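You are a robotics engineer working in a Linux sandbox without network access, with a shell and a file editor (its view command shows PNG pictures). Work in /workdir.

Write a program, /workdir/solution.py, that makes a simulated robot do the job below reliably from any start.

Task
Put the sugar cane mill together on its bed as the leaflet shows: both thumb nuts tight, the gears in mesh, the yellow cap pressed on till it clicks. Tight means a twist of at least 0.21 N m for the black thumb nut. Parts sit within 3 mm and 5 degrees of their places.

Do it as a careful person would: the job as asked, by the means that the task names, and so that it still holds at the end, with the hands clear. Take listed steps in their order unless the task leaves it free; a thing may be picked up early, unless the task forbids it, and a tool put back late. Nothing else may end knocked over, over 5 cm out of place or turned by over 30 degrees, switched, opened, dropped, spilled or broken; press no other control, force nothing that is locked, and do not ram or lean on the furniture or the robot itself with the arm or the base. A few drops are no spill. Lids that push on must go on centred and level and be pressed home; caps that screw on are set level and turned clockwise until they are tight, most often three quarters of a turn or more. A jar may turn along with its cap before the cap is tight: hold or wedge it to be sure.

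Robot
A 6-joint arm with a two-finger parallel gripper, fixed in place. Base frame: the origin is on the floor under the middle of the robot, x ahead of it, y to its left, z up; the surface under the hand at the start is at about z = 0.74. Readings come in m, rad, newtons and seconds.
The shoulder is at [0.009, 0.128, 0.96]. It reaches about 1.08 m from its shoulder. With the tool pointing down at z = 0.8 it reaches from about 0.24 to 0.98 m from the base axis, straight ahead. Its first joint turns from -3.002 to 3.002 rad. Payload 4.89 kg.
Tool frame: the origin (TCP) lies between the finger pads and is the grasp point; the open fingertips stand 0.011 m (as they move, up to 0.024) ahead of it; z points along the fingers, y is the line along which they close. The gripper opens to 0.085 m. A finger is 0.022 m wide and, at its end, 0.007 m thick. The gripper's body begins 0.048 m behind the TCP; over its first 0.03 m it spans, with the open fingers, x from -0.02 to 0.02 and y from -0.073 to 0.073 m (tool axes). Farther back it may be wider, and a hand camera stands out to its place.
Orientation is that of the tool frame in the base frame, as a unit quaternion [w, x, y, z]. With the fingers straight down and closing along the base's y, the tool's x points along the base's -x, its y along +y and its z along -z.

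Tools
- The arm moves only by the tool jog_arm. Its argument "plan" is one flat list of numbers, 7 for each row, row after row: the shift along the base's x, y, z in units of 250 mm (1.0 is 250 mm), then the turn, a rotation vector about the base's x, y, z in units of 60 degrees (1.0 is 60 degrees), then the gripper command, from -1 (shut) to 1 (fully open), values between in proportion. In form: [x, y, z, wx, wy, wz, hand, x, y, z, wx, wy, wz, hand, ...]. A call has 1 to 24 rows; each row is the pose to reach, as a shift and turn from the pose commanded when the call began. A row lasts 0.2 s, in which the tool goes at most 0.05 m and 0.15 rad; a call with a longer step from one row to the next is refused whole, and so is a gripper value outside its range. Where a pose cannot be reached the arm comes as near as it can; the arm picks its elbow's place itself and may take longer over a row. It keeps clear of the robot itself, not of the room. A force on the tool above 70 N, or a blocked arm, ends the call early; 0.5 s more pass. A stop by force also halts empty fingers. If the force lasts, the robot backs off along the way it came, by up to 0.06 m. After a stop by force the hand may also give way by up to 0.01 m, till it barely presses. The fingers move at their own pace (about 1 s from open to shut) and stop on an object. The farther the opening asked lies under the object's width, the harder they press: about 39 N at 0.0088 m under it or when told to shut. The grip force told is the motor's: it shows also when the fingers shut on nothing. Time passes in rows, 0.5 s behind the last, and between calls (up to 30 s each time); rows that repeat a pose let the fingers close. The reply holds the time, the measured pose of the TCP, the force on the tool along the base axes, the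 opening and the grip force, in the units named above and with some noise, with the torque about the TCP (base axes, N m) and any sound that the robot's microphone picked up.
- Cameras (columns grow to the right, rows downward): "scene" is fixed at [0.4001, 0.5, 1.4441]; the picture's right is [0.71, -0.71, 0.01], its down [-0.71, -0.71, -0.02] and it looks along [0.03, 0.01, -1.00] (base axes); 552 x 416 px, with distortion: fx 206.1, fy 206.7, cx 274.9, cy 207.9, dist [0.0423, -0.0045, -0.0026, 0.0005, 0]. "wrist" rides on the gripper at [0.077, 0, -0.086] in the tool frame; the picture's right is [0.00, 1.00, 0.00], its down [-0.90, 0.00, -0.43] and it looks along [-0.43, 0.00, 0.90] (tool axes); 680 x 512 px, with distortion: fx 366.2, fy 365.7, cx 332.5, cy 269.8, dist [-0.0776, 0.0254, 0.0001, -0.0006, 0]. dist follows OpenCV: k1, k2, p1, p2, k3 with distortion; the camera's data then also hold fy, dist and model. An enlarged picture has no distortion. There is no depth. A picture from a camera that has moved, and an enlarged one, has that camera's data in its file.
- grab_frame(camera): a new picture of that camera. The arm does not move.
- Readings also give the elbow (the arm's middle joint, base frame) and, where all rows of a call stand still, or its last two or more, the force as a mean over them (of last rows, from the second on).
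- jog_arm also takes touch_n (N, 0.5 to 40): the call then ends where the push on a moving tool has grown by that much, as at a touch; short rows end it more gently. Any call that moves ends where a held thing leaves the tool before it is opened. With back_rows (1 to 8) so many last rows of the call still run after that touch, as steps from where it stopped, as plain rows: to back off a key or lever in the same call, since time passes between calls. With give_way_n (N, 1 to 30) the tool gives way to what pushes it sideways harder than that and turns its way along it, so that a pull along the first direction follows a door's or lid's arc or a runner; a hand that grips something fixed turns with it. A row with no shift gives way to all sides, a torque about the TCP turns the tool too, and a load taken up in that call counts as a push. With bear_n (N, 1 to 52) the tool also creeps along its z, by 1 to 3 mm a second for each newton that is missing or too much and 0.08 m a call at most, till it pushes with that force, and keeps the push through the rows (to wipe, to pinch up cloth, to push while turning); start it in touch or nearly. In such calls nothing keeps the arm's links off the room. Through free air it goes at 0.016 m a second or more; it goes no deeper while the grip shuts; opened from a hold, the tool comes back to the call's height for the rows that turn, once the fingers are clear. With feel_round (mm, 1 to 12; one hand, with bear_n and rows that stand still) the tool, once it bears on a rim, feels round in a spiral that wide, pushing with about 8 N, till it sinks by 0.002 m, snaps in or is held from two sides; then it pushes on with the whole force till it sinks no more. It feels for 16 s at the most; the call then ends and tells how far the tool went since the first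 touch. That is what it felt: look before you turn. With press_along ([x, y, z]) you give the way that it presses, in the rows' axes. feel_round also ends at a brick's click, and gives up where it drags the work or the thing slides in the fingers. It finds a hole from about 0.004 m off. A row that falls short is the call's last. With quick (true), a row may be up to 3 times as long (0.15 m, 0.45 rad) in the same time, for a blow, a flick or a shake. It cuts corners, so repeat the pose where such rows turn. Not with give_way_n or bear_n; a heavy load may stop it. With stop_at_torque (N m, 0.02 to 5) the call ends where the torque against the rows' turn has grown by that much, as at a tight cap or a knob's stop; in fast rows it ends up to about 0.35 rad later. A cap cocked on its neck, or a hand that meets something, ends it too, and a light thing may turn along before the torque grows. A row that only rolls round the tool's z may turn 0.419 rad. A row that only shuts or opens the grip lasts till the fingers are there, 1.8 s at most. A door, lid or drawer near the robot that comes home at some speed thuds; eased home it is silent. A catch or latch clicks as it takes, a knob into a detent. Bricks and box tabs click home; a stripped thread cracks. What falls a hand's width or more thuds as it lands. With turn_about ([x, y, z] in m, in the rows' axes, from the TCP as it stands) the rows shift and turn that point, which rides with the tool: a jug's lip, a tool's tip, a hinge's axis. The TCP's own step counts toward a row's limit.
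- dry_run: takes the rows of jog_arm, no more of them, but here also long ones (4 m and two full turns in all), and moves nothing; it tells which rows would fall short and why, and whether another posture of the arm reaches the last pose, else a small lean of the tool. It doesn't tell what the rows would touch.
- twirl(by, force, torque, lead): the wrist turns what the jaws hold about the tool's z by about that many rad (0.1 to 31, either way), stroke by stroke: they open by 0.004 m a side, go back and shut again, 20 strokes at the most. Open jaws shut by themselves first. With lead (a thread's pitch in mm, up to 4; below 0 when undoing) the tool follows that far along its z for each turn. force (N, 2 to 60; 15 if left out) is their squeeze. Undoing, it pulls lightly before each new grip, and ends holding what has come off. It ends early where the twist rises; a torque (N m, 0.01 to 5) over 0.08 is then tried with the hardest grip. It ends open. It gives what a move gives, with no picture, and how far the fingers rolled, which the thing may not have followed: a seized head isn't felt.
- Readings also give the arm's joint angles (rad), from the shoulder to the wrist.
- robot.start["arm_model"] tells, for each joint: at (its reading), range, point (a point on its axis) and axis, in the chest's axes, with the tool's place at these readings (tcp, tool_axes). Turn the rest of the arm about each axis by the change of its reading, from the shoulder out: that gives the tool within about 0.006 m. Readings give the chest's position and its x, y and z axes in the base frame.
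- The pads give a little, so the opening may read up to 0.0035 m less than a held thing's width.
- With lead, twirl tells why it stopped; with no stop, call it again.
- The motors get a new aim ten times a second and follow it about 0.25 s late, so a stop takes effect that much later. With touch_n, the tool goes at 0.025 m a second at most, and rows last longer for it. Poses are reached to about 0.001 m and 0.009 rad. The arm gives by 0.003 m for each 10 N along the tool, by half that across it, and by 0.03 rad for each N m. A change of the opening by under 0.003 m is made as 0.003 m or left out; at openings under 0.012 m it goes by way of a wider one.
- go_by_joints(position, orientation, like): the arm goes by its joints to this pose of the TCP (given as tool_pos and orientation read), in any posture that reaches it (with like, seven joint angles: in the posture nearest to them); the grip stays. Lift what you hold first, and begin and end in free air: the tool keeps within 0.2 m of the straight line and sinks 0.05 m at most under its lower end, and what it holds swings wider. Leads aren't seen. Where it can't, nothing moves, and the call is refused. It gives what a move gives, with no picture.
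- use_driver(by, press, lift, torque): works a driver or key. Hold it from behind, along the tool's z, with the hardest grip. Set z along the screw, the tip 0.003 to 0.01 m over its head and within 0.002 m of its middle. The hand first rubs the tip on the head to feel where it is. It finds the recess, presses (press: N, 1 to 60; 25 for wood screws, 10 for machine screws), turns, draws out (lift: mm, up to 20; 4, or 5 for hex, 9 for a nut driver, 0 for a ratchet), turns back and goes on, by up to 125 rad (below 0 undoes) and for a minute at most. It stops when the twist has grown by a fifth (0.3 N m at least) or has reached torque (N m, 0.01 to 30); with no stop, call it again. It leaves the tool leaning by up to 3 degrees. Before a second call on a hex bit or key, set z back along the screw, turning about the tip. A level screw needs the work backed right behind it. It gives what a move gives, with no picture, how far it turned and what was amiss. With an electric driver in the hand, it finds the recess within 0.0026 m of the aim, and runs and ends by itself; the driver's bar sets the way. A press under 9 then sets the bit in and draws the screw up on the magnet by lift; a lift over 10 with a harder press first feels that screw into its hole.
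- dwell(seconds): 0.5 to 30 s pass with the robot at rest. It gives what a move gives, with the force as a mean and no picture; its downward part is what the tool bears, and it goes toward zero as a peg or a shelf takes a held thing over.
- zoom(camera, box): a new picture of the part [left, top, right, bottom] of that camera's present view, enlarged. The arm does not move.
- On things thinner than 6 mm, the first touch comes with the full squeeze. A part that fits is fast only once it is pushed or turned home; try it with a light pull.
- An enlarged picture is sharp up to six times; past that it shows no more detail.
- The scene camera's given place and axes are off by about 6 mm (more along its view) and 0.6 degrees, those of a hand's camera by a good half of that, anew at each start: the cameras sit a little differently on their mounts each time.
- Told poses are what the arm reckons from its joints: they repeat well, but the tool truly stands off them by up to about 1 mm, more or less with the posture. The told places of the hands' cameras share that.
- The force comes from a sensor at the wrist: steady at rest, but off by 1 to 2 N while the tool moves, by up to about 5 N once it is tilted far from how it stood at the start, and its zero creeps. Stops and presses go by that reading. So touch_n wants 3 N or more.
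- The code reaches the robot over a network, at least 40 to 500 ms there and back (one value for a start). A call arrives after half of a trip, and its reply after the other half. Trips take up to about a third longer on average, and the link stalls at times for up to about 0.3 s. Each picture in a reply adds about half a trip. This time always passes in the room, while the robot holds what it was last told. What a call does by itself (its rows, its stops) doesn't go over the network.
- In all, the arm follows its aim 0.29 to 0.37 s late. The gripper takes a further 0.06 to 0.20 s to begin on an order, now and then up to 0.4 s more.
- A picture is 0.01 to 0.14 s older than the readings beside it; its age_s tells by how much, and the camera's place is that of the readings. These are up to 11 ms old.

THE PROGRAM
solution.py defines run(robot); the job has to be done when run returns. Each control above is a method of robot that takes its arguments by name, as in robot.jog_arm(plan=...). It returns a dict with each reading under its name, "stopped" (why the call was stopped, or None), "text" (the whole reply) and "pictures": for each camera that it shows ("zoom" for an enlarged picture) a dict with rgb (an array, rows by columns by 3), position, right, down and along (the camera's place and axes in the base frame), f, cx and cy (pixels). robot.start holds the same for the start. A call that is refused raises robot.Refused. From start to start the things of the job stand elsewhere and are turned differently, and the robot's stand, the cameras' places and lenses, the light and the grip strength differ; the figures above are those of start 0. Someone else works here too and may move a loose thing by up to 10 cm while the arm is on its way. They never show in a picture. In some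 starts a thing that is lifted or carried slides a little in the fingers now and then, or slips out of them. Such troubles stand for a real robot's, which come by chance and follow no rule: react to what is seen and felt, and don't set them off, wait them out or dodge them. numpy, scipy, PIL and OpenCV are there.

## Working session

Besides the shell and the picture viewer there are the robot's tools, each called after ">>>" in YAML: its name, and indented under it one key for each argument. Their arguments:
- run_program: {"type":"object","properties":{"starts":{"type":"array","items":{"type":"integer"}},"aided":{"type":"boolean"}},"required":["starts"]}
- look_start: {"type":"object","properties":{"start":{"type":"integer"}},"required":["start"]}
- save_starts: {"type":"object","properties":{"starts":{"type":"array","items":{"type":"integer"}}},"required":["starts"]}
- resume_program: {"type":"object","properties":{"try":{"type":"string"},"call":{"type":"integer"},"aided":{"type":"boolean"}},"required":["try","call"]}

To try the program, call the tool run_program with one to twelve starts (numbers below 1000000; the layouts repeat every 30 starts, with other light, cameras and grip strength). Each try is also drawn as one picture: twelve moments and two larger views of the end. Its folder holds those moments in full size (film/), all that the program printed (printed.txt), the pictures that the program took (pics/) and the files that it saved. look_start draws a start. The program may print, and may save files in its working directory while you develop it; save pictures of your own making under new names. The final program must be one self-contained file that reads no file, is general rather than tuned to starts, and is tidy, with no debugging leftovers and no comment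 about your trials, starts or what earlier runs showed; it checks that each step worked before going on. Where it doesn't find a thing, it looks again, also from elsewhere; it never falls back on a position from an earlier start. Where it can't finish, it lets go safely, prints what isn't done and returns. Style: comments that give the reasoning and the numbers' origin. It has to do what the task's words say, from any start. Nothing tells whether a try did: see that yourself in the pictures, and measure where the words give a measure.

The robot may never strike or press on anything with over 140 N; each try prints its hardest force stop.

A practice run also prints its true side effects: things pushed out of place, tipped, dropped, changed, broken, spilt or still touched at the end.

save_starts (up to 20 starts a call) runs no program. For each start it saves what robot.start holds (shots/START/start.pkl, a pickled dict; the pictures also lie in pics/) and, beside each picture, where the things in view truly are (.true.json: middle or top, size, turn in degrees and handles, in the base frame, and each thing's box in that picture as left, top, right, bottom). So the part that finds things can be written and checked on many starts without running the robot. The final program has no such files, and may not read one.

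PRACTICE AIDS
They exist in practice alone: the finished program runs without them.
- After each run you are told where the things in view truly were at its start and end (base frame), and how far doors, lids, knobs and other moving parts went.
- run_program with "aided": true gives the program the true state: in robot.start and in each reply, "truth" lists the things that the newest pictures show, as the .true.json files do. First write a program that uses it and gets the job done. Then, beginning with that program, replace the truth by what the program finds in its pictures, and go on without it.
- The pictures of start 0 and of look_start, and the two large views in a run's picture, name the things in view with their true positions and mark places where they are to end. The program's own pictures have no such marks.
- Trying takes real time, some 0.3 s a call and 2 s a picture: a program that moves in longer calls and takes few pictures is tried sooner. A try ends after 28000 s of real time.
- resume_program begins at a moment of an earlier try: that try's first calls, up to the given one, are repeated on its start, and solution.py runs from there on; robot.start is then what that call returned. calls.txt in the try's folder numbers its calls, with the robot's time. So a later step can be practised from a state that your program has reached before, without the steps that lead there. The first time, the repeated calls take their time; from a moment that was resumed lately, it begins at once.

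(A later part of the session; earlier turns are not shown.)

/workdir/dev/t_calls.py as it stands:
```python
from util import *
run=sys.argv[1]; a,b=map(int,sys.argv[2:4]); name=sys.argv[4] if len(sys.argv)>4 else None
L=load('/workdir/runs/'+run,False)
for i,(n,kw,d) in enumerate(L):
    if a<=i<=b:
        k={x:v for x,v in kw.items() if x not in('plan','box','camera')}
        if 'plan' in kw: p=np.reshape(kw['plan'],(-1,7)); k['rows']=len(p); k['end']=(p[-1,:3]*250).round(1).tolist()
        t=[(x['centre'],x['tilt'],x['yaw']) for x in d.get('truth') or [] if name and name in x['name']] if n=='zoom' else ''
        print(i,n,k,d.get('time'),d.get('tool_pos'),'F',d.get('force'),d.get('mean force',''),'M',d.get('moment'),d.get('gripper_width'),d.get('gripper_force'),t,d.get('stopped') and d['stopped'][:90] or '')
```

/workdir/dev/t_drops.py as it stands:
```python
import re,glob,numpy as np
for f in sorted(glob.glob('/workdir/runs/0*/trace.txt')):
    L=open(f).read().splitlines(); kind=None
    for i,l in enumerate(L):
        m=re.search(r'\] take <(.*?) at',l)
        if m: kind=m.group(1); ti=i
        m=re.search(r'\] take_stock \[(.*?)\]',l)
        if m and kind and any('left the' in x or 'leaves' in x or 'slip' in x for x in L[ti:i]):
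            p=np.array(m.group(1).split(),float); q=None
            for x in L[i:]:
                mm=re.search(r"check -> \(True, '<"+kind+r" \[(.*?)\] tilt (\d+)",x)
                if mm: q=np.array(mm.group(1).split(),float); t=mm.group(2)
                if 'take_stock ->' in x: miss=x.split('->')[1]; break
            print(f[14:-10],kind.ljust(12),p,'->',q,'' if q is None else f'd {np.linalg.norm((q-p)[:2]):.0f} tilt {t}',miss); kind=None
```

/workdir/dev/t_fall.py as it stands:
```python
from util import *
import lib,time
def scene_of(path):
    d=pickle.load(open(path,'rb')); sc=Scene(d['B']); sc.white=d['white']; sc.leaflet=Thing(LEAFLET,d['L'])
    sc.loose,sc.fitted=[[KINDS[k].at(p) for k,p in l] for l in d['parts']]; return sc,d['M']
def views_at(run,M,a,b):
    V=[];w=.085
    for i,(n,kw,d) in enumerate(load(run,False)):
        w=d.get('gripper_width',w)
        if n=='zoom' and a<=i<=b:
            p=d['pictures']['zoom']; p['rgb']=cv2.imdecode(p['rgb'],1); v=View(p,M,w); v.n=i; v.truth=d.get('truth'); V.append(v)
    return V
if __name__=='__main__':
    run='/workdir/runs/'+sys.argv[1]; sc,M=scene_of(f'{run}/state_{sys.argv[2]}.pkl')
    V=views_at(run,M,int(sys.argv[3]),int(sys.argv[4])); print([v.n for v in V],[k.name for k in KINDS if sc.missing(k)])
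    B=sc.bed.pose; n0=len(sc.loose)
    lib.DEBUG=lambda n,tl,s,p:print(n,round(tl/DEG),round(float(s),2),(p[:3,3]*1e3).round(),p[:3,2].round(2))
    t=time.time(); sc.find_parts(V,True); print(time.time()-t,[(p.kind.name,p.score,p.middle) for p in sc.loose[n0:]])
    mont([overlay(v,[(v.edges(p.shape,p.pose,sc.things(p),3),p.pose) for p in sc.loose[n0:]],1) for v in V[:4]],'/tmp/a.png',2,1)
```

>>> run_program:
  starts: [43,33,45,49]

```text
start 43: the program ran to its end; ended at 1190 s after 430 calls; force stops 0; side effects: none; picture: runs/022_start43/film.png
truly, at the start (base frame, m): brass bush middle [0.203, 0.826, 0.75], turned -90.0 degrees; pale side roller middle [0.029, 0.763, 0.794], turned 21.0 degrees; red gear middle [0.392, 0.457, 0.751], turned 50.0 degrees; brass bush middle [0.273, 0.72, 0.75], turned -34.0 degrees; dark king roller middle [0.398, 0.894, 0.806], turned 90.0 degrees; red gear middle [0.728, 0.531, 0.751], turned 13.0 degrees; brass bush middle [0.243, 0.988, 0.75], turned -125.0 degrees; pale side roller middle [0.493, 0.754, 0.794], turned -39.0 degrees; red gear middle [0.514, 0.419, 0.751], turned -24.0 degrees; juice strainer middle [0.062, 0.906, 0.75], turned -6.0 degrees; spacer pillar middle [0.162, 0.618, 0.775], turned -18.0 degrees; spacer pillar middle [0.351, 0.98, 0.775], turned -1.0 degrees; green top plate middle [0.692, 0.404, 0.745], turned -42.0 degrees; mill crank middle [0.315, 0.568, 0.769], turned 74.0 degrees; black thumb nut middle [0.777, 0.449, 0.747], turned -58.0 degrees; black thumb nut middle [0.644, 0.27, 0.747], turned -180.0 degrees
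truly, at the end (base frame, m): pale side roller middle [0.473, 0.615, 0.82], turned -121.0 degrees; red gear middle [0.439, 0.651, 0.865], turned 45.0 degrees; dark king roller middle [0.439, 0.651, 0.832], turned -45.0 degrees; red gear middle [0.474, 0.615, 0.865], turned 59.0 degrees; pale side roller middle [0.403, 0.686, 0.82], turned -120.0 degrees; red gear middle [0.403, 0.686, 0.865], turned -30.0 degrees; juice strainer middle [0.402, 0.614, 0.772], turned -36.0 degrees; spacer pillar middle [0.513, 0.576, 0.809], turned -1.0 degrees; green top plate middle [0.438, 0.651, 0.849], turned 135.0 degrees; mill crank middle [0.477, 0.613, 0.905], turned -45.0 degrees; black thumb nut middle [0.364, 0.725, 0.861], turned -52.0 degrees; black thumb nut middle [0.513, 0.576, 0.861], turned 176.0 degrees; yellow crank cap middle [0.439, 0.651, 0.897], turned 125.0 degrees; mill leaflet middle [0.672, 0.842, 0.873], turned -49.0 degrees; roller rack middle [0.233, 0.898, 0.749], turned -45.0 degrees
The mill is together: nuts tight, cap clicked on.
time 1190.0 calls 430

start 33: the program ran to its end; ended at 1765 s after 506 calls; force stops 0; side effects: none; picture: runs/022_start33/film.png
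truly, at the start (base frame, m): brass bush middle [0.163, 0.733, 0.75], turned -43.0 degrees; pale side roller middle [0.484, 0.747, 0.794], turned -175.0 degrees; red gear middle [0.69, 0.134, 0.751], turned -141.0 degrees; brass bush middle [0.254, 0.585, 0.75], turned 67.0 degrees; dark king roller middle [0.581, 0.472, 0.806], turned 96.0 degrees; red gear middle [0.634, 0.21, 0.751], turned 76.0 degrees; brass bush middle [0.503, 0.593, 0.75], turned -12.0 degrees; pale side roller middle [0.251, 0.433, 0.794], turned 28.0 degrees; red gear middle [0.513, 0.279, 0.751], turned -147.0 degrees; juice strainer middle [0.153, 0.612, 0.75], turned -78.0 degrees; spacer pillar middle [0.467, 0.235, 0.775], turned 122.0 degrees; spacer pillar middle [0.349, 0.466, 0.775], turned 85.0 degrees; green top plate middle [0.837, 0.209, 0.745], turned 114.0 degrees; mill crank middle [0.365, 0.326, 0.769], turned 68.0 degrees; black thumb nut middle [0.554, 0.178, 0.747], turned 116.0 degrees; black thumb nut middle [0.633, 0.072, 0.747], turned 5.0 degrees
truly, at the end (base frame, m): pale side roller middle [0.509, 0.438, 0.82], turned 60.0 degrees; red gear middle [0.579, 0.367, 0.865], turned 60.0 degrees; dark king roller middle [0.544, 0.403, 0.832], turned 135.0 degrees; red gear middle [0.509, 0.438, 0.865], turned 60.0 degrees; pale side roller middle [0.579, 0.368, 0.82], turned 150.0 degrees; red gear middle [0.543, 0.403, 0.865], turned -135.0 degrees; juice strainer middle [0.507, 0.366, 0.772], turned -123.0 degrees; spacer pillar middle [0.471, 0.477, 0.809], turned 100.0 degrees; green top plate middle [0.544, 0.403, 0.849], turned 135.0 degrees; mill crank middle [0.582, 0.365, 0.905], turned -45.0 degrees; black thumb nut middle [0.47, 0.477, 0.861],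 turned 119.0 degrees; black thumb nut middle [0.619, 0.329, 0.861], turned 11.0 degrees; yellow crank cap middle [0.544, 0.403, 0.897], turned 168.0 degrees; mill leaflet middle [0.762, 0.556, 0.873], turned -42.0 degrees; roller rack middle [0.339, 0.651, 0.749], turned -45.0 degrees
The mill is together: nuts tight, cap clicked on.
time 1764.8 calls 506

start 45: the program ran to its end; ended at 1494 s after 471 calls; force stops 0; side effects: none; picture: runs/022_start45/film.png
truly, at the start (base frame, m): brass bush middle [0.43, 0.748, 0.75], turned -157.0 degrees; pale side roller middle [0.029, 0.742, 0.794], turned 78.0 degrees; red gear middle [0.805, 0.269, 0.751], turned 83.0 degrees; brass bush middle [0.194, 0.712, 0.75], turned 131.0 degrees; dark king roller middle [0.364, 0.481, 0.806], turned 80.0 degrees; red gear middle [0.62, 0.183, 0.751], turned 91.0 degrees; brass bush middle [0.334, 0.945, 0.75], turned -50.0 degrees; pale side roller middle [0.229, 0.557, 0.794], turned 83.0 degrees; red gear middle [0.458, 0.255, 0.751], turned 54.0 degrees; juice strainer middle [0.561, 0.595, 0.75], turned -8.0 degrees; spacer pillar middle [0.474, 0.63, 0.775], turned -20.0 degrees; spacer pillar middle [0.301, 0.633, 0.775], turned -157.0 degrees; green top plate middle [0.735, 0.492, 0.745], turned -69.0 degrees; mill crank middle [0.555, 0.331, 0.769], turned -96.0 degrees; black thumb nut middle [0.666, 0.293, 0.747], turned -156.0 degrees; black thumb nut middle [0.311, 0.534, 0.747], turned -74.0 degrees
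truly, at the end (base frame, m): pale side roller middle [0.509, 0.51, 0.82], turned -30.0 degrees; red gear middle [0.509, 0.509, 0.865], turned 60.0 degrees; dark king roller middle [0.474, 0.545, 0.832], turned 45.0 degrees; red gear middle [0.439, 0.58, 0.865], turned 150.0 degrees; pale side roller middle [0.439, 0.58, 0.82], turned -30.0 degrees; red gear middle [0.474, 0.545, 0.865], turned 45.0 degrees; juice strainer middle [0.437, 0.508, 0.772], turned -8.0 degrees; spacer pillar middle [0.4, 0.618, 0.809], turned -5.0 degrees; spacer pillar middle [0.548, 0.471, 0.809], turned 157.0 degrees; green top plate middle [0.474, 0.545, 0.849], turned -45.0 degrees; mill crank middle [0.511, 0.507, 0.905], turned -45.0 degrees; black thumb nut middle [0.548, 0.47, 0.861], turned -167.0 degrees; black thumb nut middle [0.4, 0.619, 0.861], turned -100.0 degrees; yellow crank cap middle [0.474, 0.545, 0.897], turned -127.0 degrees; mill leaflet middle [0.57, 0.834, 0.873], turned -43.0 degrees; roller rack middle [0.269, 0.792, 0.749], turned -45.0 degrees
The mill is together: nuts tight, cap clicked on.
time 1493.5 calls 471

start 49: the program ran to its end; ended at 2042 s after 661 calls; force stops 0; side effects: none; picture: runs/022_start49/film.png
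truly, at the start (base frame, m): brass bush middle [0.255, 0.493, 0.75], turned -106.0 degrees; pale side roller middle [0.41, 0.901, 0.794], turned -134.0 degrees; red gear middle [0.474, 0.368, 0.751], turned 69.0 degrees; brass bush middle [0.072, 0.787, 0.75], turned 94.0 degrees; dark king roller middle [0.149, 0.654, 0.806], turned 75.0 degrees; red gear middle [0.591, 0.296, 0.751], turned 173.0 degrees; brass bush middle [0.223, 0.693, 0.75], turned 50.0 degrees; pale side roller middle [0.39, 0.82, 0.763], turned 137.0 degrees; red gear middle [0.484, 0.249, 0.751], turned 112.0 degrees; juice strainer middle [0.012, 0.759, 0.75], turned -170.0 degrees; spacer pillar middle [0.258, 0.975, 0.775], turned 130.0 degrees; spacer pillar middle [0.347, 0.883, 0.775], turned 48.0 degrees; green top plate middle [0.772, 0.364, 0.745], turned 169.0 degrees; mill crank middle [0.424, 0.501, 0.769], turned -150.0 degrees; black thumb nut middle [0.595, 0.597, 0.747], turned 136.0 degrees; black thumb nut middle [0.387, 0.309, 0.747], turned -21.0 degrees
truly, at the end (base frame, m): pale side roller middle [0.474, 0.544, 0.82], turned -120.0 degrees; red gear middle [0.439, 0.58, 0.865], turned 45.0 degrees; dark king roller middle [0.439, 0.58, 0.832], turned 45.0 degrees; red gear middle [0.404, 0.615, 0.865], turned -120.0 degrees; pale side roller middle [0.403, 0.615, 0.82], turned 150.0 degrees; red gear middle [0.474, 0.544, 0.865], turned 150.0 degrees; juice strainer middle [0.402, 0.543, 0.772], turned 160.0 degrees; spacer pillar middle [0.513, 0.505, 0.809], turned -152.0 degrees; green top plate middle [0.439, 0.58, 0.849], turned -45.0 degrees; mill crank middle [0.477, 0.542, 0.905], turned -45.0 degrees; black thumb nut middle [0.364, 0.654, 0.861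], turned 97.0 degrees; black thumb nut middle [0.513, 0.506, 0.861], turned -47.0 degrees; yellow crank cap middle [0.439, 0.58, 0.897], turned -146.0 degrees; mill leaflet middle [0.669, 0.764, 0.873], turned -42.0 degrees; roller rack middle [0.236, 0.81, 0.749], turned -44.0 degrees
The mill is together: nuts tight, cap clicked on.
time 2042.0 calls 661
```

```bash
cd /workdir && for s in 43 33 45 49; do echo "== $s"; grep -n "\*\*\|!!\|PRINT\|take_stock\|set_up" runs/022_start$s/trace.txt | grep -v "fitted\|rose to the torque" | cut -c1-200; done; python3 dev/t_drops.py | grep 022
```

```text
== 43
1:[  18     36] take_stock 
9:[  40     97]    take_stock -> []
10:[  40     97]    set_up -> (array([  2.46,   0.75, -11.16,  -0.15,  -0.15,  -0.25]), array([438.13, 649.72, 773.74,   0.  ,   0.  , -44.93]), array([-1.11,  0.05,  2.04]))
290:[ 425   1183]       ** jog_arm snap stopped in row 12: the force on the tool changed by as much as was asked; the commanded pose now lies on the row's line, as far along as the tool got
== 33
1:[  18     39] take_stock 
7:[  38    103]    take_stock -> []
8:[  38    103]    set_up -> (array([-4.06, -0.93,  1.6 , -0.03, -0.3 , -0.1 ]), array([543.5 , 401.65, 773.89,   0.  ,   0.  , -44.91]), array([-0.18,  0.09,  0.63]))
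88:[ 144    333]       ** jog_arm None stopped in row 8: the held thing left the tool; the commanded pose is now the measured one
89:[ 144    333]   !! carry_over a move ended early: stopped in row 8: the held thing left the tool; the commanded pose is now the measured one
90:[ 144    333]   !! go_at a move ended early: stopped in row 8: the held thing left the tool; the commanded pose is now the measured one
91:[ 144    333]   PRINT side roller: a move ended early: stopped in row 8: the held thing left the tool; the commanded pose is now the measured one
93:[ 146    337] take_stock [-235. -109.   31.] 
99:[ 161    407]    take_stock -> []
133:[ 209    583] take_stock [-311. -130.   15.] 
137:[ 222    647]    take_stock -> []
138:[ 222    647]   !! go_at it is no longer where it was
139:[ 222    647]   PRINT side roller: it is no longer where it was
229:[ 344   1010]       ** jog_arm None stopped in row 5: it sank and bears again, or is held from two sides; the commanded pose is now the measured one
292:[ 426   1503]       ** jog_arm None stopped in row 18: the held thing left the tool; the commanded pose is now the measured one
293:[ 426   1503]   !! carry_over a move ended early: stopped in row 18: the held thing left the tool; the commanded pose is now the measured one
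294:[ 426   1503]   !! go_at a move ended early: stopped in row 18: the held thing left the tool; the commanded pose is now the measured one
295:[ 426   1503]   PRINT gear: a move ended early: stopped in row 18: the held thing left the tool; the commanded pose is now the measured one
297:[ 428   1507] take_stock [ 62.  72. 100.] 
300:[ 444   1580]    take_stock -> []
338:[ 501   1756]       ** jog_arm snap None
== 45
1:[  18     38] take_stock 
7:[  38     99]    take_stock -> []
8:[  38     99]    set_up -> (array([-0.65, -4.37,  0.65, -0.26,  0.32, -0.13]), array([473.56, 545.04, 774.4 ,   0.  ,   0.  , -44.95]), array([-0.24,  0.02, -0.09]))
103:[ 158    335]       ** jog_arm None stopped in row 12: the held thing left the tool; the commanded pose is now the measured one
104:[ 158    335]   !! carry_over a move ended early: stopped in row 12: the held thing left the tool; the commanded pose is now the measured one
105:[ 158    335]   !! go_at a move ended early: stopped in row 12: the held thing left the tool; the commanded pose is now the measured one
106:[ 158    335]   PRINT side roller: a move ended early: stopped in row 12: the held thing left the tool; the commanded pose is now the measured one
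108:[ 160    339] take_stock [-137. -118.   60.] 
114:[ 175    403]    take_stock -> []
138:[ 205    499]       ** jog_arm None stopped in row 22: the held thing left the tool; the commanded pose is now the measured one
139:[ 205    499]   !! carry_over a move ended early: stopped in row 22: the held thing left the tool; the commanded pose is now the measured one
140:[ 205    499]   !! go_at a move ended early: stopped in row 22: the held thing left the tool; the commanded pose is now the measured one
141:[ 205    499]   PRINT side roller: a move ended early: stopped in row 22: the held thing left the tool; the commanded pose is now the measured one
143:[ 207    502] take_stock [-380.  -80.   36.] 
148:[ 222    572]    take_stock -> []
322:[ 466   1485]       ** jog_arm snap None
== 49
1:[  18     36] take_stock 
7:[  42    116]    take_stock -> []
8:[  42    116]    set_up -> (array([-1.87,  0.48, -4.68, -0.07, -0.17,  0.13]), array([439.39, 580.13, 775.33,   0.  ,   0.  , -45.2 ]), array([-0.14,  0.07, -0.12]))
60:[ 112    287]       ** jog_arm None stopped in row 5: the held thing left the tool; the commanded pose is now the measured one
61:[ 112    287]   !! carry_over a move ended early: stopped in row 5: the held thing left the tool; the commanded pose is now the measured one
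62:[ 112    287]   !! go_at a move ended early: stopped in row 5: the held thing left the tool; the commanded pose is now the measured one
63:[ 112    287]   PRINT bush: a move ended early: stopped in row 5: the held thing left the tool; the commanded pose is now the measured one
65:[ 114    290] take_stock [-193.   -0.   14.] 
72:[ 128    340]    take_stock -> []
230:[ 358    917]       ** jog_arm None stopped in row 5: the held thing left the tool; the commanded pose is now the measured one
231:[ 358    917]   !! carry_over a move ended early: stopped in row 5: the held thing left the tool; the commanded pose is now the measured one
232:[ 358    917]   !! go_at a move ended early: stopped in row 5: the held thing left the tool; the commanded pose is now the measured one
233:[ 358    917]   PRINT pillar: a move ended early: stopped in row 5: the held thing left the tool; the commanded pose is now the measured one
235:[ 360    921] take_stock [-399. -122.   24.] 
239:[ 374    966]    take_stock -> []
308:[ 470   1484]       ** jog_arm None stopped in row 11: the held thing left the tool; the commanded pose is now the measured one
309:[ 470   1484]   !! carry_over a move ended early: stopped in row 11: the held thing left the tool; the commanded pose is now the measured one
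310:[ 470   1484]   !! go_at a move ended early: stopped in row 11: the held thing left the tool; the commanded pose is now the measured one
311:[ 470   1484]   PRINT gear: a move ended early: stopped in row 11: the held thing left the tool; the commanded pose is now the measured one
313:[ 472   1487] take_stock [218.   9.  -9.] 
319:[ 488   1554]    take_stock -> []
358:[ 541   1688]       ** jog_arm None stopped in row 15: the held thing left the tool; the commanded pose is now the measured one
359:[ 541   1688]   !! carry_over a move ended early: stopped in row 15: the held thing left the tool; the commanded pose is now the measured one
360:[ 541   1688]   !! go_at a move ended early: stopped in row 15: the held thing left the tool; the commanded pose is now the measured one
361:[ 541   1688]   PRINT gear: a move ended early: stopped in row 15: the held thing left the tool; the commanded pose is now the measured one
363:[ 543   1691] take_stock [212.  76.   6.] 
367:[ 558   1752]    take_stock -> []
375:[ 566   1800]   !! take the gear is no longer where it was
376:[ 566   1800]   !! go_at the gear is no longer where it was
377:[ 566   1800]   PRINT gear: the gear is no longer where it was
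384:[ 572   1809] take_stock [241.  15. -23.] 
388:[ 585   1865]    take_stock -> []
389:[ 585   1865]   !! go_at it is no longer where it was
390:[ 585   1865]   PRINT gear: it is no longer where it was
441:[ 656   2034]       ** jog_arm snap None
022_start33 side roller  [-235. -109.   31.] -> [-236. -141.  -10.] d 32 tilt 90  []
022_start33 gear         [ 62.  72. 100.] -> [ 79.  90. -23.] d 25 tilt 0  []
022_start45 side roller  [-137. -118.   60.] -> [-153. -134.   19.] d 23 tilt 0  []
022_start45 side roller  [-380.  -80.   36.] -> [-350.  -64.  -11.] d 34 tilt 90  []
022_start49 bush         [-193.   -0.   14.] -> [-225.  -63.  -24.] d 71 tilt 0  []
022_start49 pillar       [-399. -122.   24.] -> [-415. -136.    1.] d 21 tilt 0  []
022_start49 gear         [218.   9.  -9.] -> [201. -91. -22.] d 101 tilt 0  []
022_start49 gear         [212.  76.   6.] -> [240.  15. -23.] d 67 tilt 0  []
```

View /workdir/runs/022_start43/film.png

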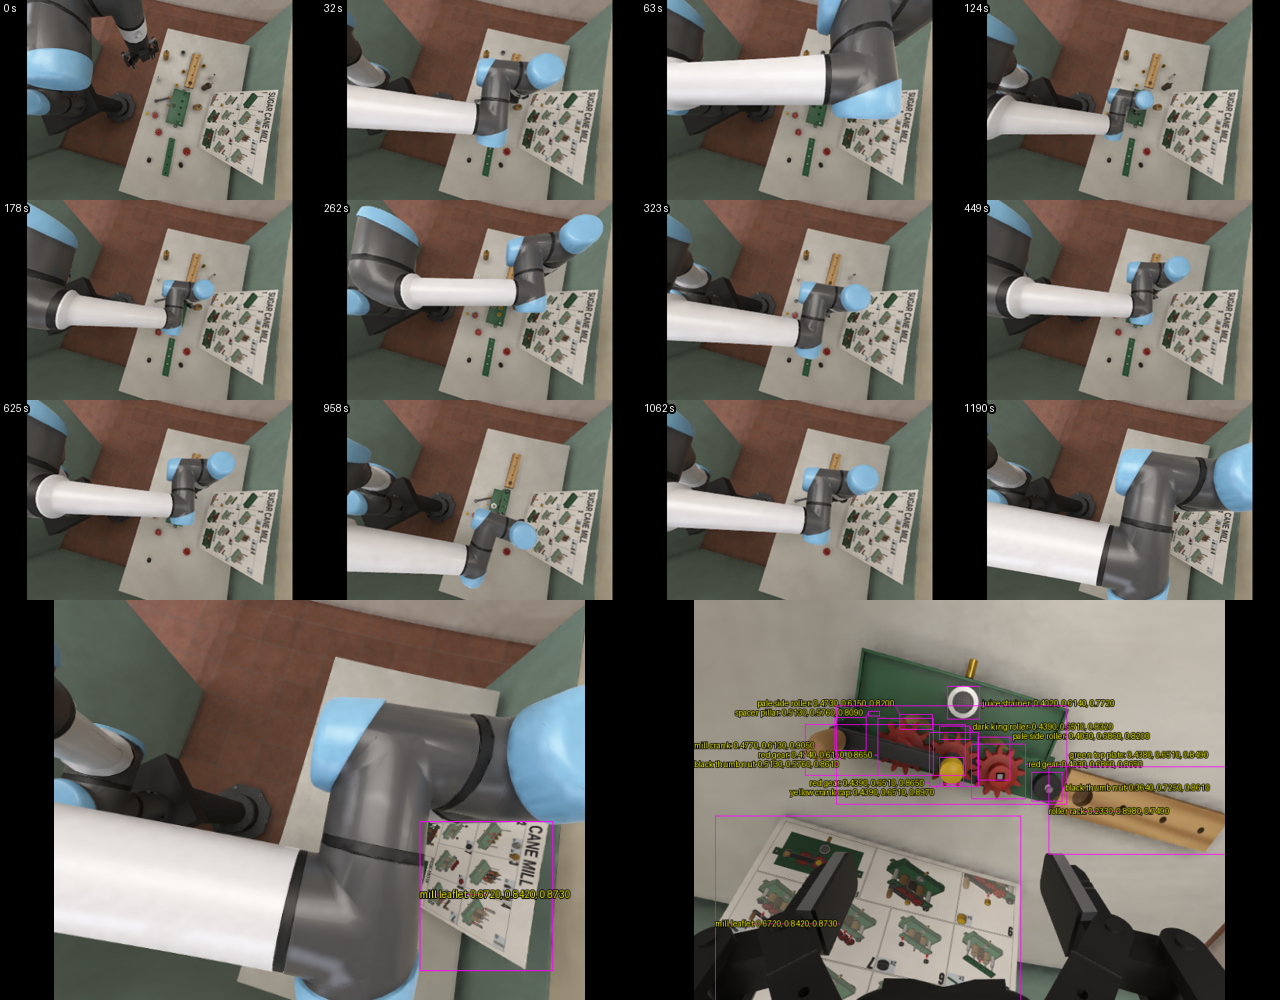

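```bash
cd /workdir && sed -n '93,150p' runs/022_start33/trace.txt | cut -c1-200; echo; sed -n '363,400p' runs/022_start49/trace.txt | cut -c1-200; sed -n '222,234p' runs/022_start33/trace.txt | cut -c1-150
```

```text
[ 146    337] take_stock [-235. -109.   31.] 
[ 154    361]       confirm rack 0.91 [-0.   0.2 -0.   0.1  0.1  0. ]
[ 154    361]       confirm crank 0.81 [-0.7 -0.4  0.1  0.   0.1 -0.2]
[ 154    361]       confirm pillar 0.7 [-0.  -0.1  0.  -0.  -0.  -0. ]
[ 161    407]       confirm study [(0.64, 90), (0.64, 90)] 0.67 [-0.4  0.   0.3  0.   0.1 -0.1]
[ 161    407]    check -> (True, '<side roller [-236. -141.  -10.] tilt 90>')
[ 161    407]    take_stock -> []
[ 161    407] inspect <side roller [-286.  200.   18.] tilt 0> 
[ 164    443]       confirm side roller 0.81 [ 0.4  0.   0.1 -0.1  0.   1.5]
[ 164    443]    check -> (True, '<side roller [-286.  201.   18.] tilt 0>')
[ 165    443]       square 0.76 [ 0.   0.4  0.  -0.   0.  88. ]
[ 165    443] take <side roller at [-286.  201.   18.] worth 5.8 lean 0 w 8 open 20 slide 0 lifts True goal_up True> 
[ 168    450]       confirm side roller 0.8 [ 0.  -0.1 -0.1 -0.   0.   0.2]
[ 171    456]    grip -> (8.4, 39.8, array([-0.2, -0.4, -0.3, -0.3,  0.1, -0.2]))
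[ 174    468]       in hand [0.8, 0.73, 0.71] 0.8 [ 0. -0.  0. -0.  0. -0.]
[ 176    473]    carry_over -> [-0.5  0.   3.4 -0.1 -0.  -0.1]
[ 177    477]       touch after 19.0 of 21.9 at 3 N
[ 177    477]    lower -> (True, array([-0.4,  0.5,  0.4, -0.1, -0. , -0.1]))
[ 181    483]       on_place side roller 0.83 [-0.9 -0.4  1.1 -0.2  0.   0.1]
[ 181    483]   PRINT side roller: fitted
[ 181    483] go_at side roller 
[ 181    483] inspect <side roller [-236. -141.  -10.] tilt 90> 
[ 183    488]       confirm pillar 0.71 [ 0.2 -0.1  0.  -0.  -0.  -0. ]
[ 189    507]       confirm study [(0.62, 90), (0.62, 90), (0.47, 94)] 0.65 [ 0.1 -0.2  0.1 -0.1  0.  -0. ]
[ 189    507]    check -> (True, '<side roller [-235. -141.  -11.] tilt 90>')
[ 189    507] make_way <side roller [-235. -141.  -11.] tilt 90> 0.0015 
[ 189    507] take <side roller at [-235. -141.  -11.] worth -1.1 lean 42 w 46 open 53 slide 0 lifts True goal_up True> 
[ 193    547]       confirm side roller 0.64 [ 0.  -0.1  0.7 -0.5 -0.1  0. ]
[ 196    556]    grip -> (45.9, 35.6, array([0.2, 0.5, 0.2, 0.4, 0. , 0.2]))
[ 196    556] put_down [-311. -130.  -34.] 
[ 198    561]       in hand [0.65, 0.59, 0.66] 0.66 [-5.6  0.2  9.8 -0.   6.1 -0. ]
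[ 200    565]    carry_over -> [ 0.2  0.   3.9 -0.   0.1 -0.2]
[ 201    568]       touch after 7.2 of 11.9 at 3.0 N
[ 203    572] go_at side roller 
[ 203    572] inspect <side roller [-311. -130.   15.] tilt 0> 
[ 206    578]       confirm rack 0.91 [ 0.1 -0.4  0.1  0.1  0.   0.1]
[ 206    578]       confirm pillar 0.72 [-0.2  0.3 -0.  -0.   0.   0. ]
[ 207    578]       confirm side roller 0.03 [-14.3   3.1  -0.   -0.   -0.   -0.2]
[ 209    583]       confirm side roller 0.05 [-2.6 11.7  0.   0.  -0.  -0.1]
[ 209    583]    check -> (False, '<side roller [-311. -130.   15.] tilt 0>')
[ 209    583] take_stock [-311. -130.   15.] 
[ 215    600]       confirm pillar 0.71 [-0.1 -0.   0.1  0.   0.1  0. ]
[ 222    647]       confirm study [(0.65, 90), (0.65, 90)] 0.68 [-0.3 -0.2 -0.3  0.3 -0.1  0. ]
[ 222    647]    check -> (True, '<side roller [-318. -209.  -10.] tilt 90>')
[ 222    647]    take_stock -> []
[ 222    647]   !! go_at it is no longer where it was
[ 222    647]   PRINT side roller: it is no longer where it was
[ 222    647] go_at side roller 
[ 222    647] inspect <side roller [-318. -209.  -10.] tilt 90> 
[ 230    701]       confirm study [(0.62, 90), (0.62, 90)] 0.65 [-0.3 -0.   0.1 -0.3 -0.1  0. ]
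[ 230    701]    check -> (True, '<side roller [-318. -209.  -10.] tilt 90>')
[ 230    701] make_way <side roller [-318. -209.  -10.] tilt 90> 0.0015 
[ 230    701] take <side roller at [-318. -209.  -10.] worth 2.7 lean 50 w 46 open 58 slide 0 lifts True goal_up True> 
[ 235    749]       confirm side roller 0.7 [ 0.8  0.1  0.4  1.1 -0.1  0. ]
[ 238    757]    grip -> (45.6, 34.3, array([ 0.5, -0.4,  0.1,  0. ,  0. , -0.2]))
[ 238    757] put_down [-311. -130.  -34.] 
[ 241    766]       in hand [0.87, 0.81, 0.82] 0.87 [-0.  0. -0. -0. -0.  0.]
[ 243    770]    carry_over -> [ 0.5 -0.2  4.4  0.2 -0.  -0.2]

[ 543   1691] take_stock [212.  76.   6.] 
[ 551   1712]       confirm cap 0.85 [-0.7  0.2  0.1 -0.  -0.  -0. ]
[ 558   1752]       confirm study [(0.91, 0), (0.91, 0)] 0.91 [ 0.4 -0.2  0.1  0.1  0.1 -0.1]
[ 558   1752]    check -> (True, '<gear [240.  15. -23.] tilt 0>')
[ 558   1752]    take_stock -> []
[ 558   1752] inspect <gear [240.  15. -23.] tilt 0> 
[ 561   1792]       confirm cap 0.82 [ 0.5 -0.1 -0.1 -0.  -0.  -0. ]
[ 562   1792]       confirm gear 0.89 [-0.  -0.3 -0.1  0.1  0.   0. ]
[ 562   1792]    check -> (True, '<gear [241.  15. -23.] tilt 0>')
[ 563   1792]       square 0.78 [0. 0. 0. 0. 0. 0.]
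[ 563   1792] take <gear at [241.  15. -23.] worth 6.0 lean 0 w 24 open 36 slide 0 lifts True goal_up True> 
[ 566   1800]       confirm gear 0.03 [ 1.3  2.7  0.  -0.  -0.   1.1]
[ 566   1800]   !! take the gear is no longer where it was
[ 566   1800]   !! go_at the gear is no longer where it was
[ 566   1800]   PRINT gear: the gear is no longer where it was
[ 566   1800] go_at gear 
[ 566   1800] inspect <gear [241.  15. -23.] tilt 0> 
[ 569   1804]       confirm cap 0.76 [ 0.3  0.2 -0.  -0.   0.   0. ]
[ 570   1804]       confirm gear 0.05 [ 3.4 -9.7  0.  -0.  -0.  -2.1]
[ 572   1809]       confirm gear 0.07 [  6.6 -11.6   0.    0.    0.    0.5]
[ 572   1809]    check -> (False, '<gear [241.  15. -23.] tilt 0>')
[ 572   1809] take_stock [241.  15. -23.] 
[ 578   1823]       confirm cap 0.85 [-0.4 -0.5  0.2 -0.  -0.  -0. ]
[ 585   1865]       confirm study [(0.9, 0), (0.82, 0)] 0.9 [ 0.2  0.1  0.   0.   0.  -0. ]
[ 585   1865]    check -> (True, '<gear [250.  69. -23.] tilt 0>')
[ 585   1865]    take_stock -> []
[ 585   1865]   !! go_at it is no longer where it was
[ 585   1865]   PRINT gear: it is no longer where it was
[ 585   1865] go_at gear 
[ 585   1865] inspect <gear [250.  69. -23.] tilt 0> 
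[ 588   1903]       confirm cap 0.74 [ 0.2  0.8 -0.  -0.   0.   0. ]
[ 589   1903]       confirm gear 0.88 [ 0.3  0.  -0.2  0.   0.1  0. ]
[ 589   1903]    check -> (True, '<gear [249.  69. -23.] tilt 0>')
[ 590   1903]       square 0.78 [0. 0. 0. 0. 0. 0.]
[ 590   1903] take <gear at [249.  69. -23.] worth 6.0 lean 0 w 24 open 36 slide 0 lifts True goal_up True> 
[ 593   1909]       confirm gear 0.88 [-0.2  0.5 -0.2  0.   0.1  0. ]
[ 596   1914]    grip -> (23.1, 25.3, array([ 0. , -0.6,  0.2, -0.2, -0.5,  0.1]))
[ 598   1920]       in hand [0.79, 0.74, 0.72] 0.79 [ 0.  0. -0. -0.  0. -0.]
[ 330    974] take <thumb nut at [ 166. -152.  -26.] worth 6.0 lean 0 w 30 open 42 slide 0 lifts True goal_up True> 
[ 333    980]       confirm thumb nut 0.81 [ 0.2 -0.  -0.2  0.1 -0.1 -0. ]
[ 336    987]    grip -> (29.2, 33.6, array([ 0.1, -0.2,  0. , -0.3,  0.1,  0.1]))
[ 339    999]       in hand [0.64, 0.81, 0.79] 0.81 [-0.4  0.1  2.5  0.1 -0.9 -0. ]
[ 341   1003]    carry_over -> [-0.1  0.5  3.8 -0.2 -0.1  0.1]
[ 342   1005]       touch after 3.0 of 18.8 at 3 N
[ 343   1007]       touch after 0.1 of 15.8 at 6 N
[ 344   1010]       ** jog_arm None stopped in row 5: it sank and bears again, or is held from two sides; the commanded pose is now the measured one
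[ 345   1012]       touch after 0.1 of 2.2 at 4 N
[ 345   1012]    lower -> (True, array([ 1.1,  0.1,  7.2, -0.3, -0.3, -0.1]))
[ 348   1177]       ** twirl None the twist at the wrist rose to the torque asked for
[ 348   1177]    tighten -> (True, 1.4)
[ 352   1183]       on_place thumb nut 0.74 [-0.2  0.7  0.2  0.1 -0.   0. ]
```

```bash
cd /workdir && cat dev/t_show.py; cd dev; python3 t_calls.py /workdir/runs/022_start33 193 203 | cut -c1-260; python3 t_show.py /workdir/runs/022_start33 zoom 193-207
```

```text
from t_fall import *
run='/workdir/runs/'+sys.argv[1]; M=pickle.load(open(sorted(glob.glob(run+'/state_*'))[0],'rb'))['M']
ims=[]
for a in sys.argv[3:]:
    lo,hi=map(int,a.split('-'))
    for v in views_at(run,M,lo,hi):
        im=v.rgb[...,::-1].copy(); k=float(sys.argv[2])
        im=cv2.resize(cv2.getRectSubPix(im,(int(680*k),int(512*k)),(340,256)),(510,384),interpolation=cv2.INTER_CUBIC); im=(255*(im/255.)**.7).astype(np.uint8)
        cv2.putText(im,str(v.n),(2,14),0,.5,(255,0,0),1); ims.append(im)
mont(ims,'/tmp/a.png',3,1)Traceback (most recent call last):
  File "/workdir/dev/t_calls.py", line 3, in <module>
    L=load('/workdir/runs/'+run,False)
  File "/workdir/dev/util.py", line 7, in load
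    out=[]; f=open(run+'/rec.pkl','rb')
              ~~~~^^^^^^^^^^^^^^^^^^^^^
FileNotFoundError: [Errno 2] No such file or directory: '/workdir/runs//workdir/runs/022_start33/rec.pkl'
Traceback (most recent call last):
  File "/workdir/dev/t_show.py", line 2, in <module>
    run='/workdir/runs/'+sys.argv[1]; M=pickle.load(open(sorted(glob.glob(run+'/state_*'))[0],'rb'))['M']
                                                         ~~~~~~~~~~~~~~~~~~~~~~~~~~~~~~~~~^^^
IndexError: list index out of range
```

View /tmp/a.png

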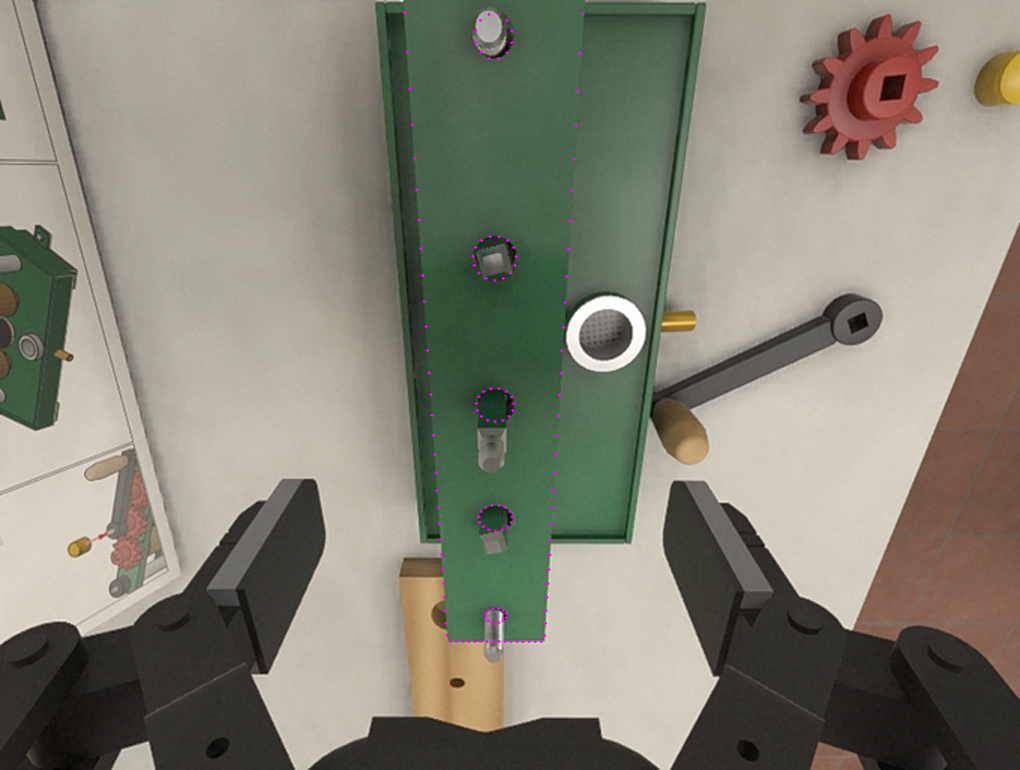

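```bash
cd /workdir/dev; python3 t_calls.py 022_start33 193 203 | cut -c1-260; python3 t_show.py 022_start33 1 193-207
```

```text
193 zoom {} None None F None  M None None None [] 
194 jog_arm {'rows': 2, 'end': [-1.2, -3.3, -4.1]} 549.1 [0.275, 0.4905, 0.8159] F [1.8, 1.3, -0.8]  M [-0.19, 0.12, -0.17] 0.0532 0.0  
195 jog_arm {'touch_n': 5, 'rows': 19, 'end': [-9.6, -35.2, -40.3]} 553.8 [0.2649, 0.4552, 0.7753] F [1.9, 1.6, -0.7]  M [-0.19, 0.15, -0.14] 0.0532 0.1  
196 jog_arm {'rows': 2, 'end': [0.0, 0.0, 0.0]} 555.6 [0.2649, 0.4553, 0.7755] F [1.8, 1.1, -0.4] [1.7, 1.26, -0.42] M [-0.21, 0.1, -0.13] 0.0459 35.6  
197 jog_arm {'rows': 19, 'end': [-42.3, 65.0, 12.0]} 560.6 [0.2228, 0.5206, 0.7872] F [-0.5, -1.1, -3.2]  M [0.15, -0.04, 0.06] 0.0459 35.2  
198 zoom {} None None F None  M None None None [] 
199 jog_arm {'rows': 4, 'end': [-7.9, -7.9, -7.6]} 563.7 [0.2146, 0.5128, 0.7799] F [-0.3, -1.5, -2.8]  M [0.16, 0.0, 0.11] 0.0459 35.1  
200 jog_arm {'rows': 2, 'end': [0.1, -0.4, -2.4]} 565.1 [0.2148, 0.5126, 0.7774] F [-0.3, -1.3, -2.7]  M [0.14, 0.04, 0.08] 0.0459 35.2  
201 jog_arm {'touch_n': 3.0, 'rows': 12, 'end': [0.0, 0.0, -11.9]} 568.0 [0.215, 0.5125, 0.7702] F [-0.6, -1.6, -0.4]  M [0.11, -0.03, 0.06] 0.0459 35.3  stopped in row 10: the force on the tool changed by as much as was asked; the commanded po
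202 jog_arm {'rows': 2, 'end': [0.0, 0.0, 0.0]} 569.8 [0.2149, 0.5124, 0.7703] F [-0.9, -1.5, -0.6] [-0.9, -1.44, -0.58] M [0.13, -0.04, 0.06] 0.0583 0.1  
203 jog_arm {'rows': 7, 'end': [-35.4, -35.0, 33.5]} 572.1 [0.1799, 0.4773, 0.8037] F [-0.3, -1.0, -1.1]  M [0.17, -0.05, 0.05] 0.0583 0.1  
```

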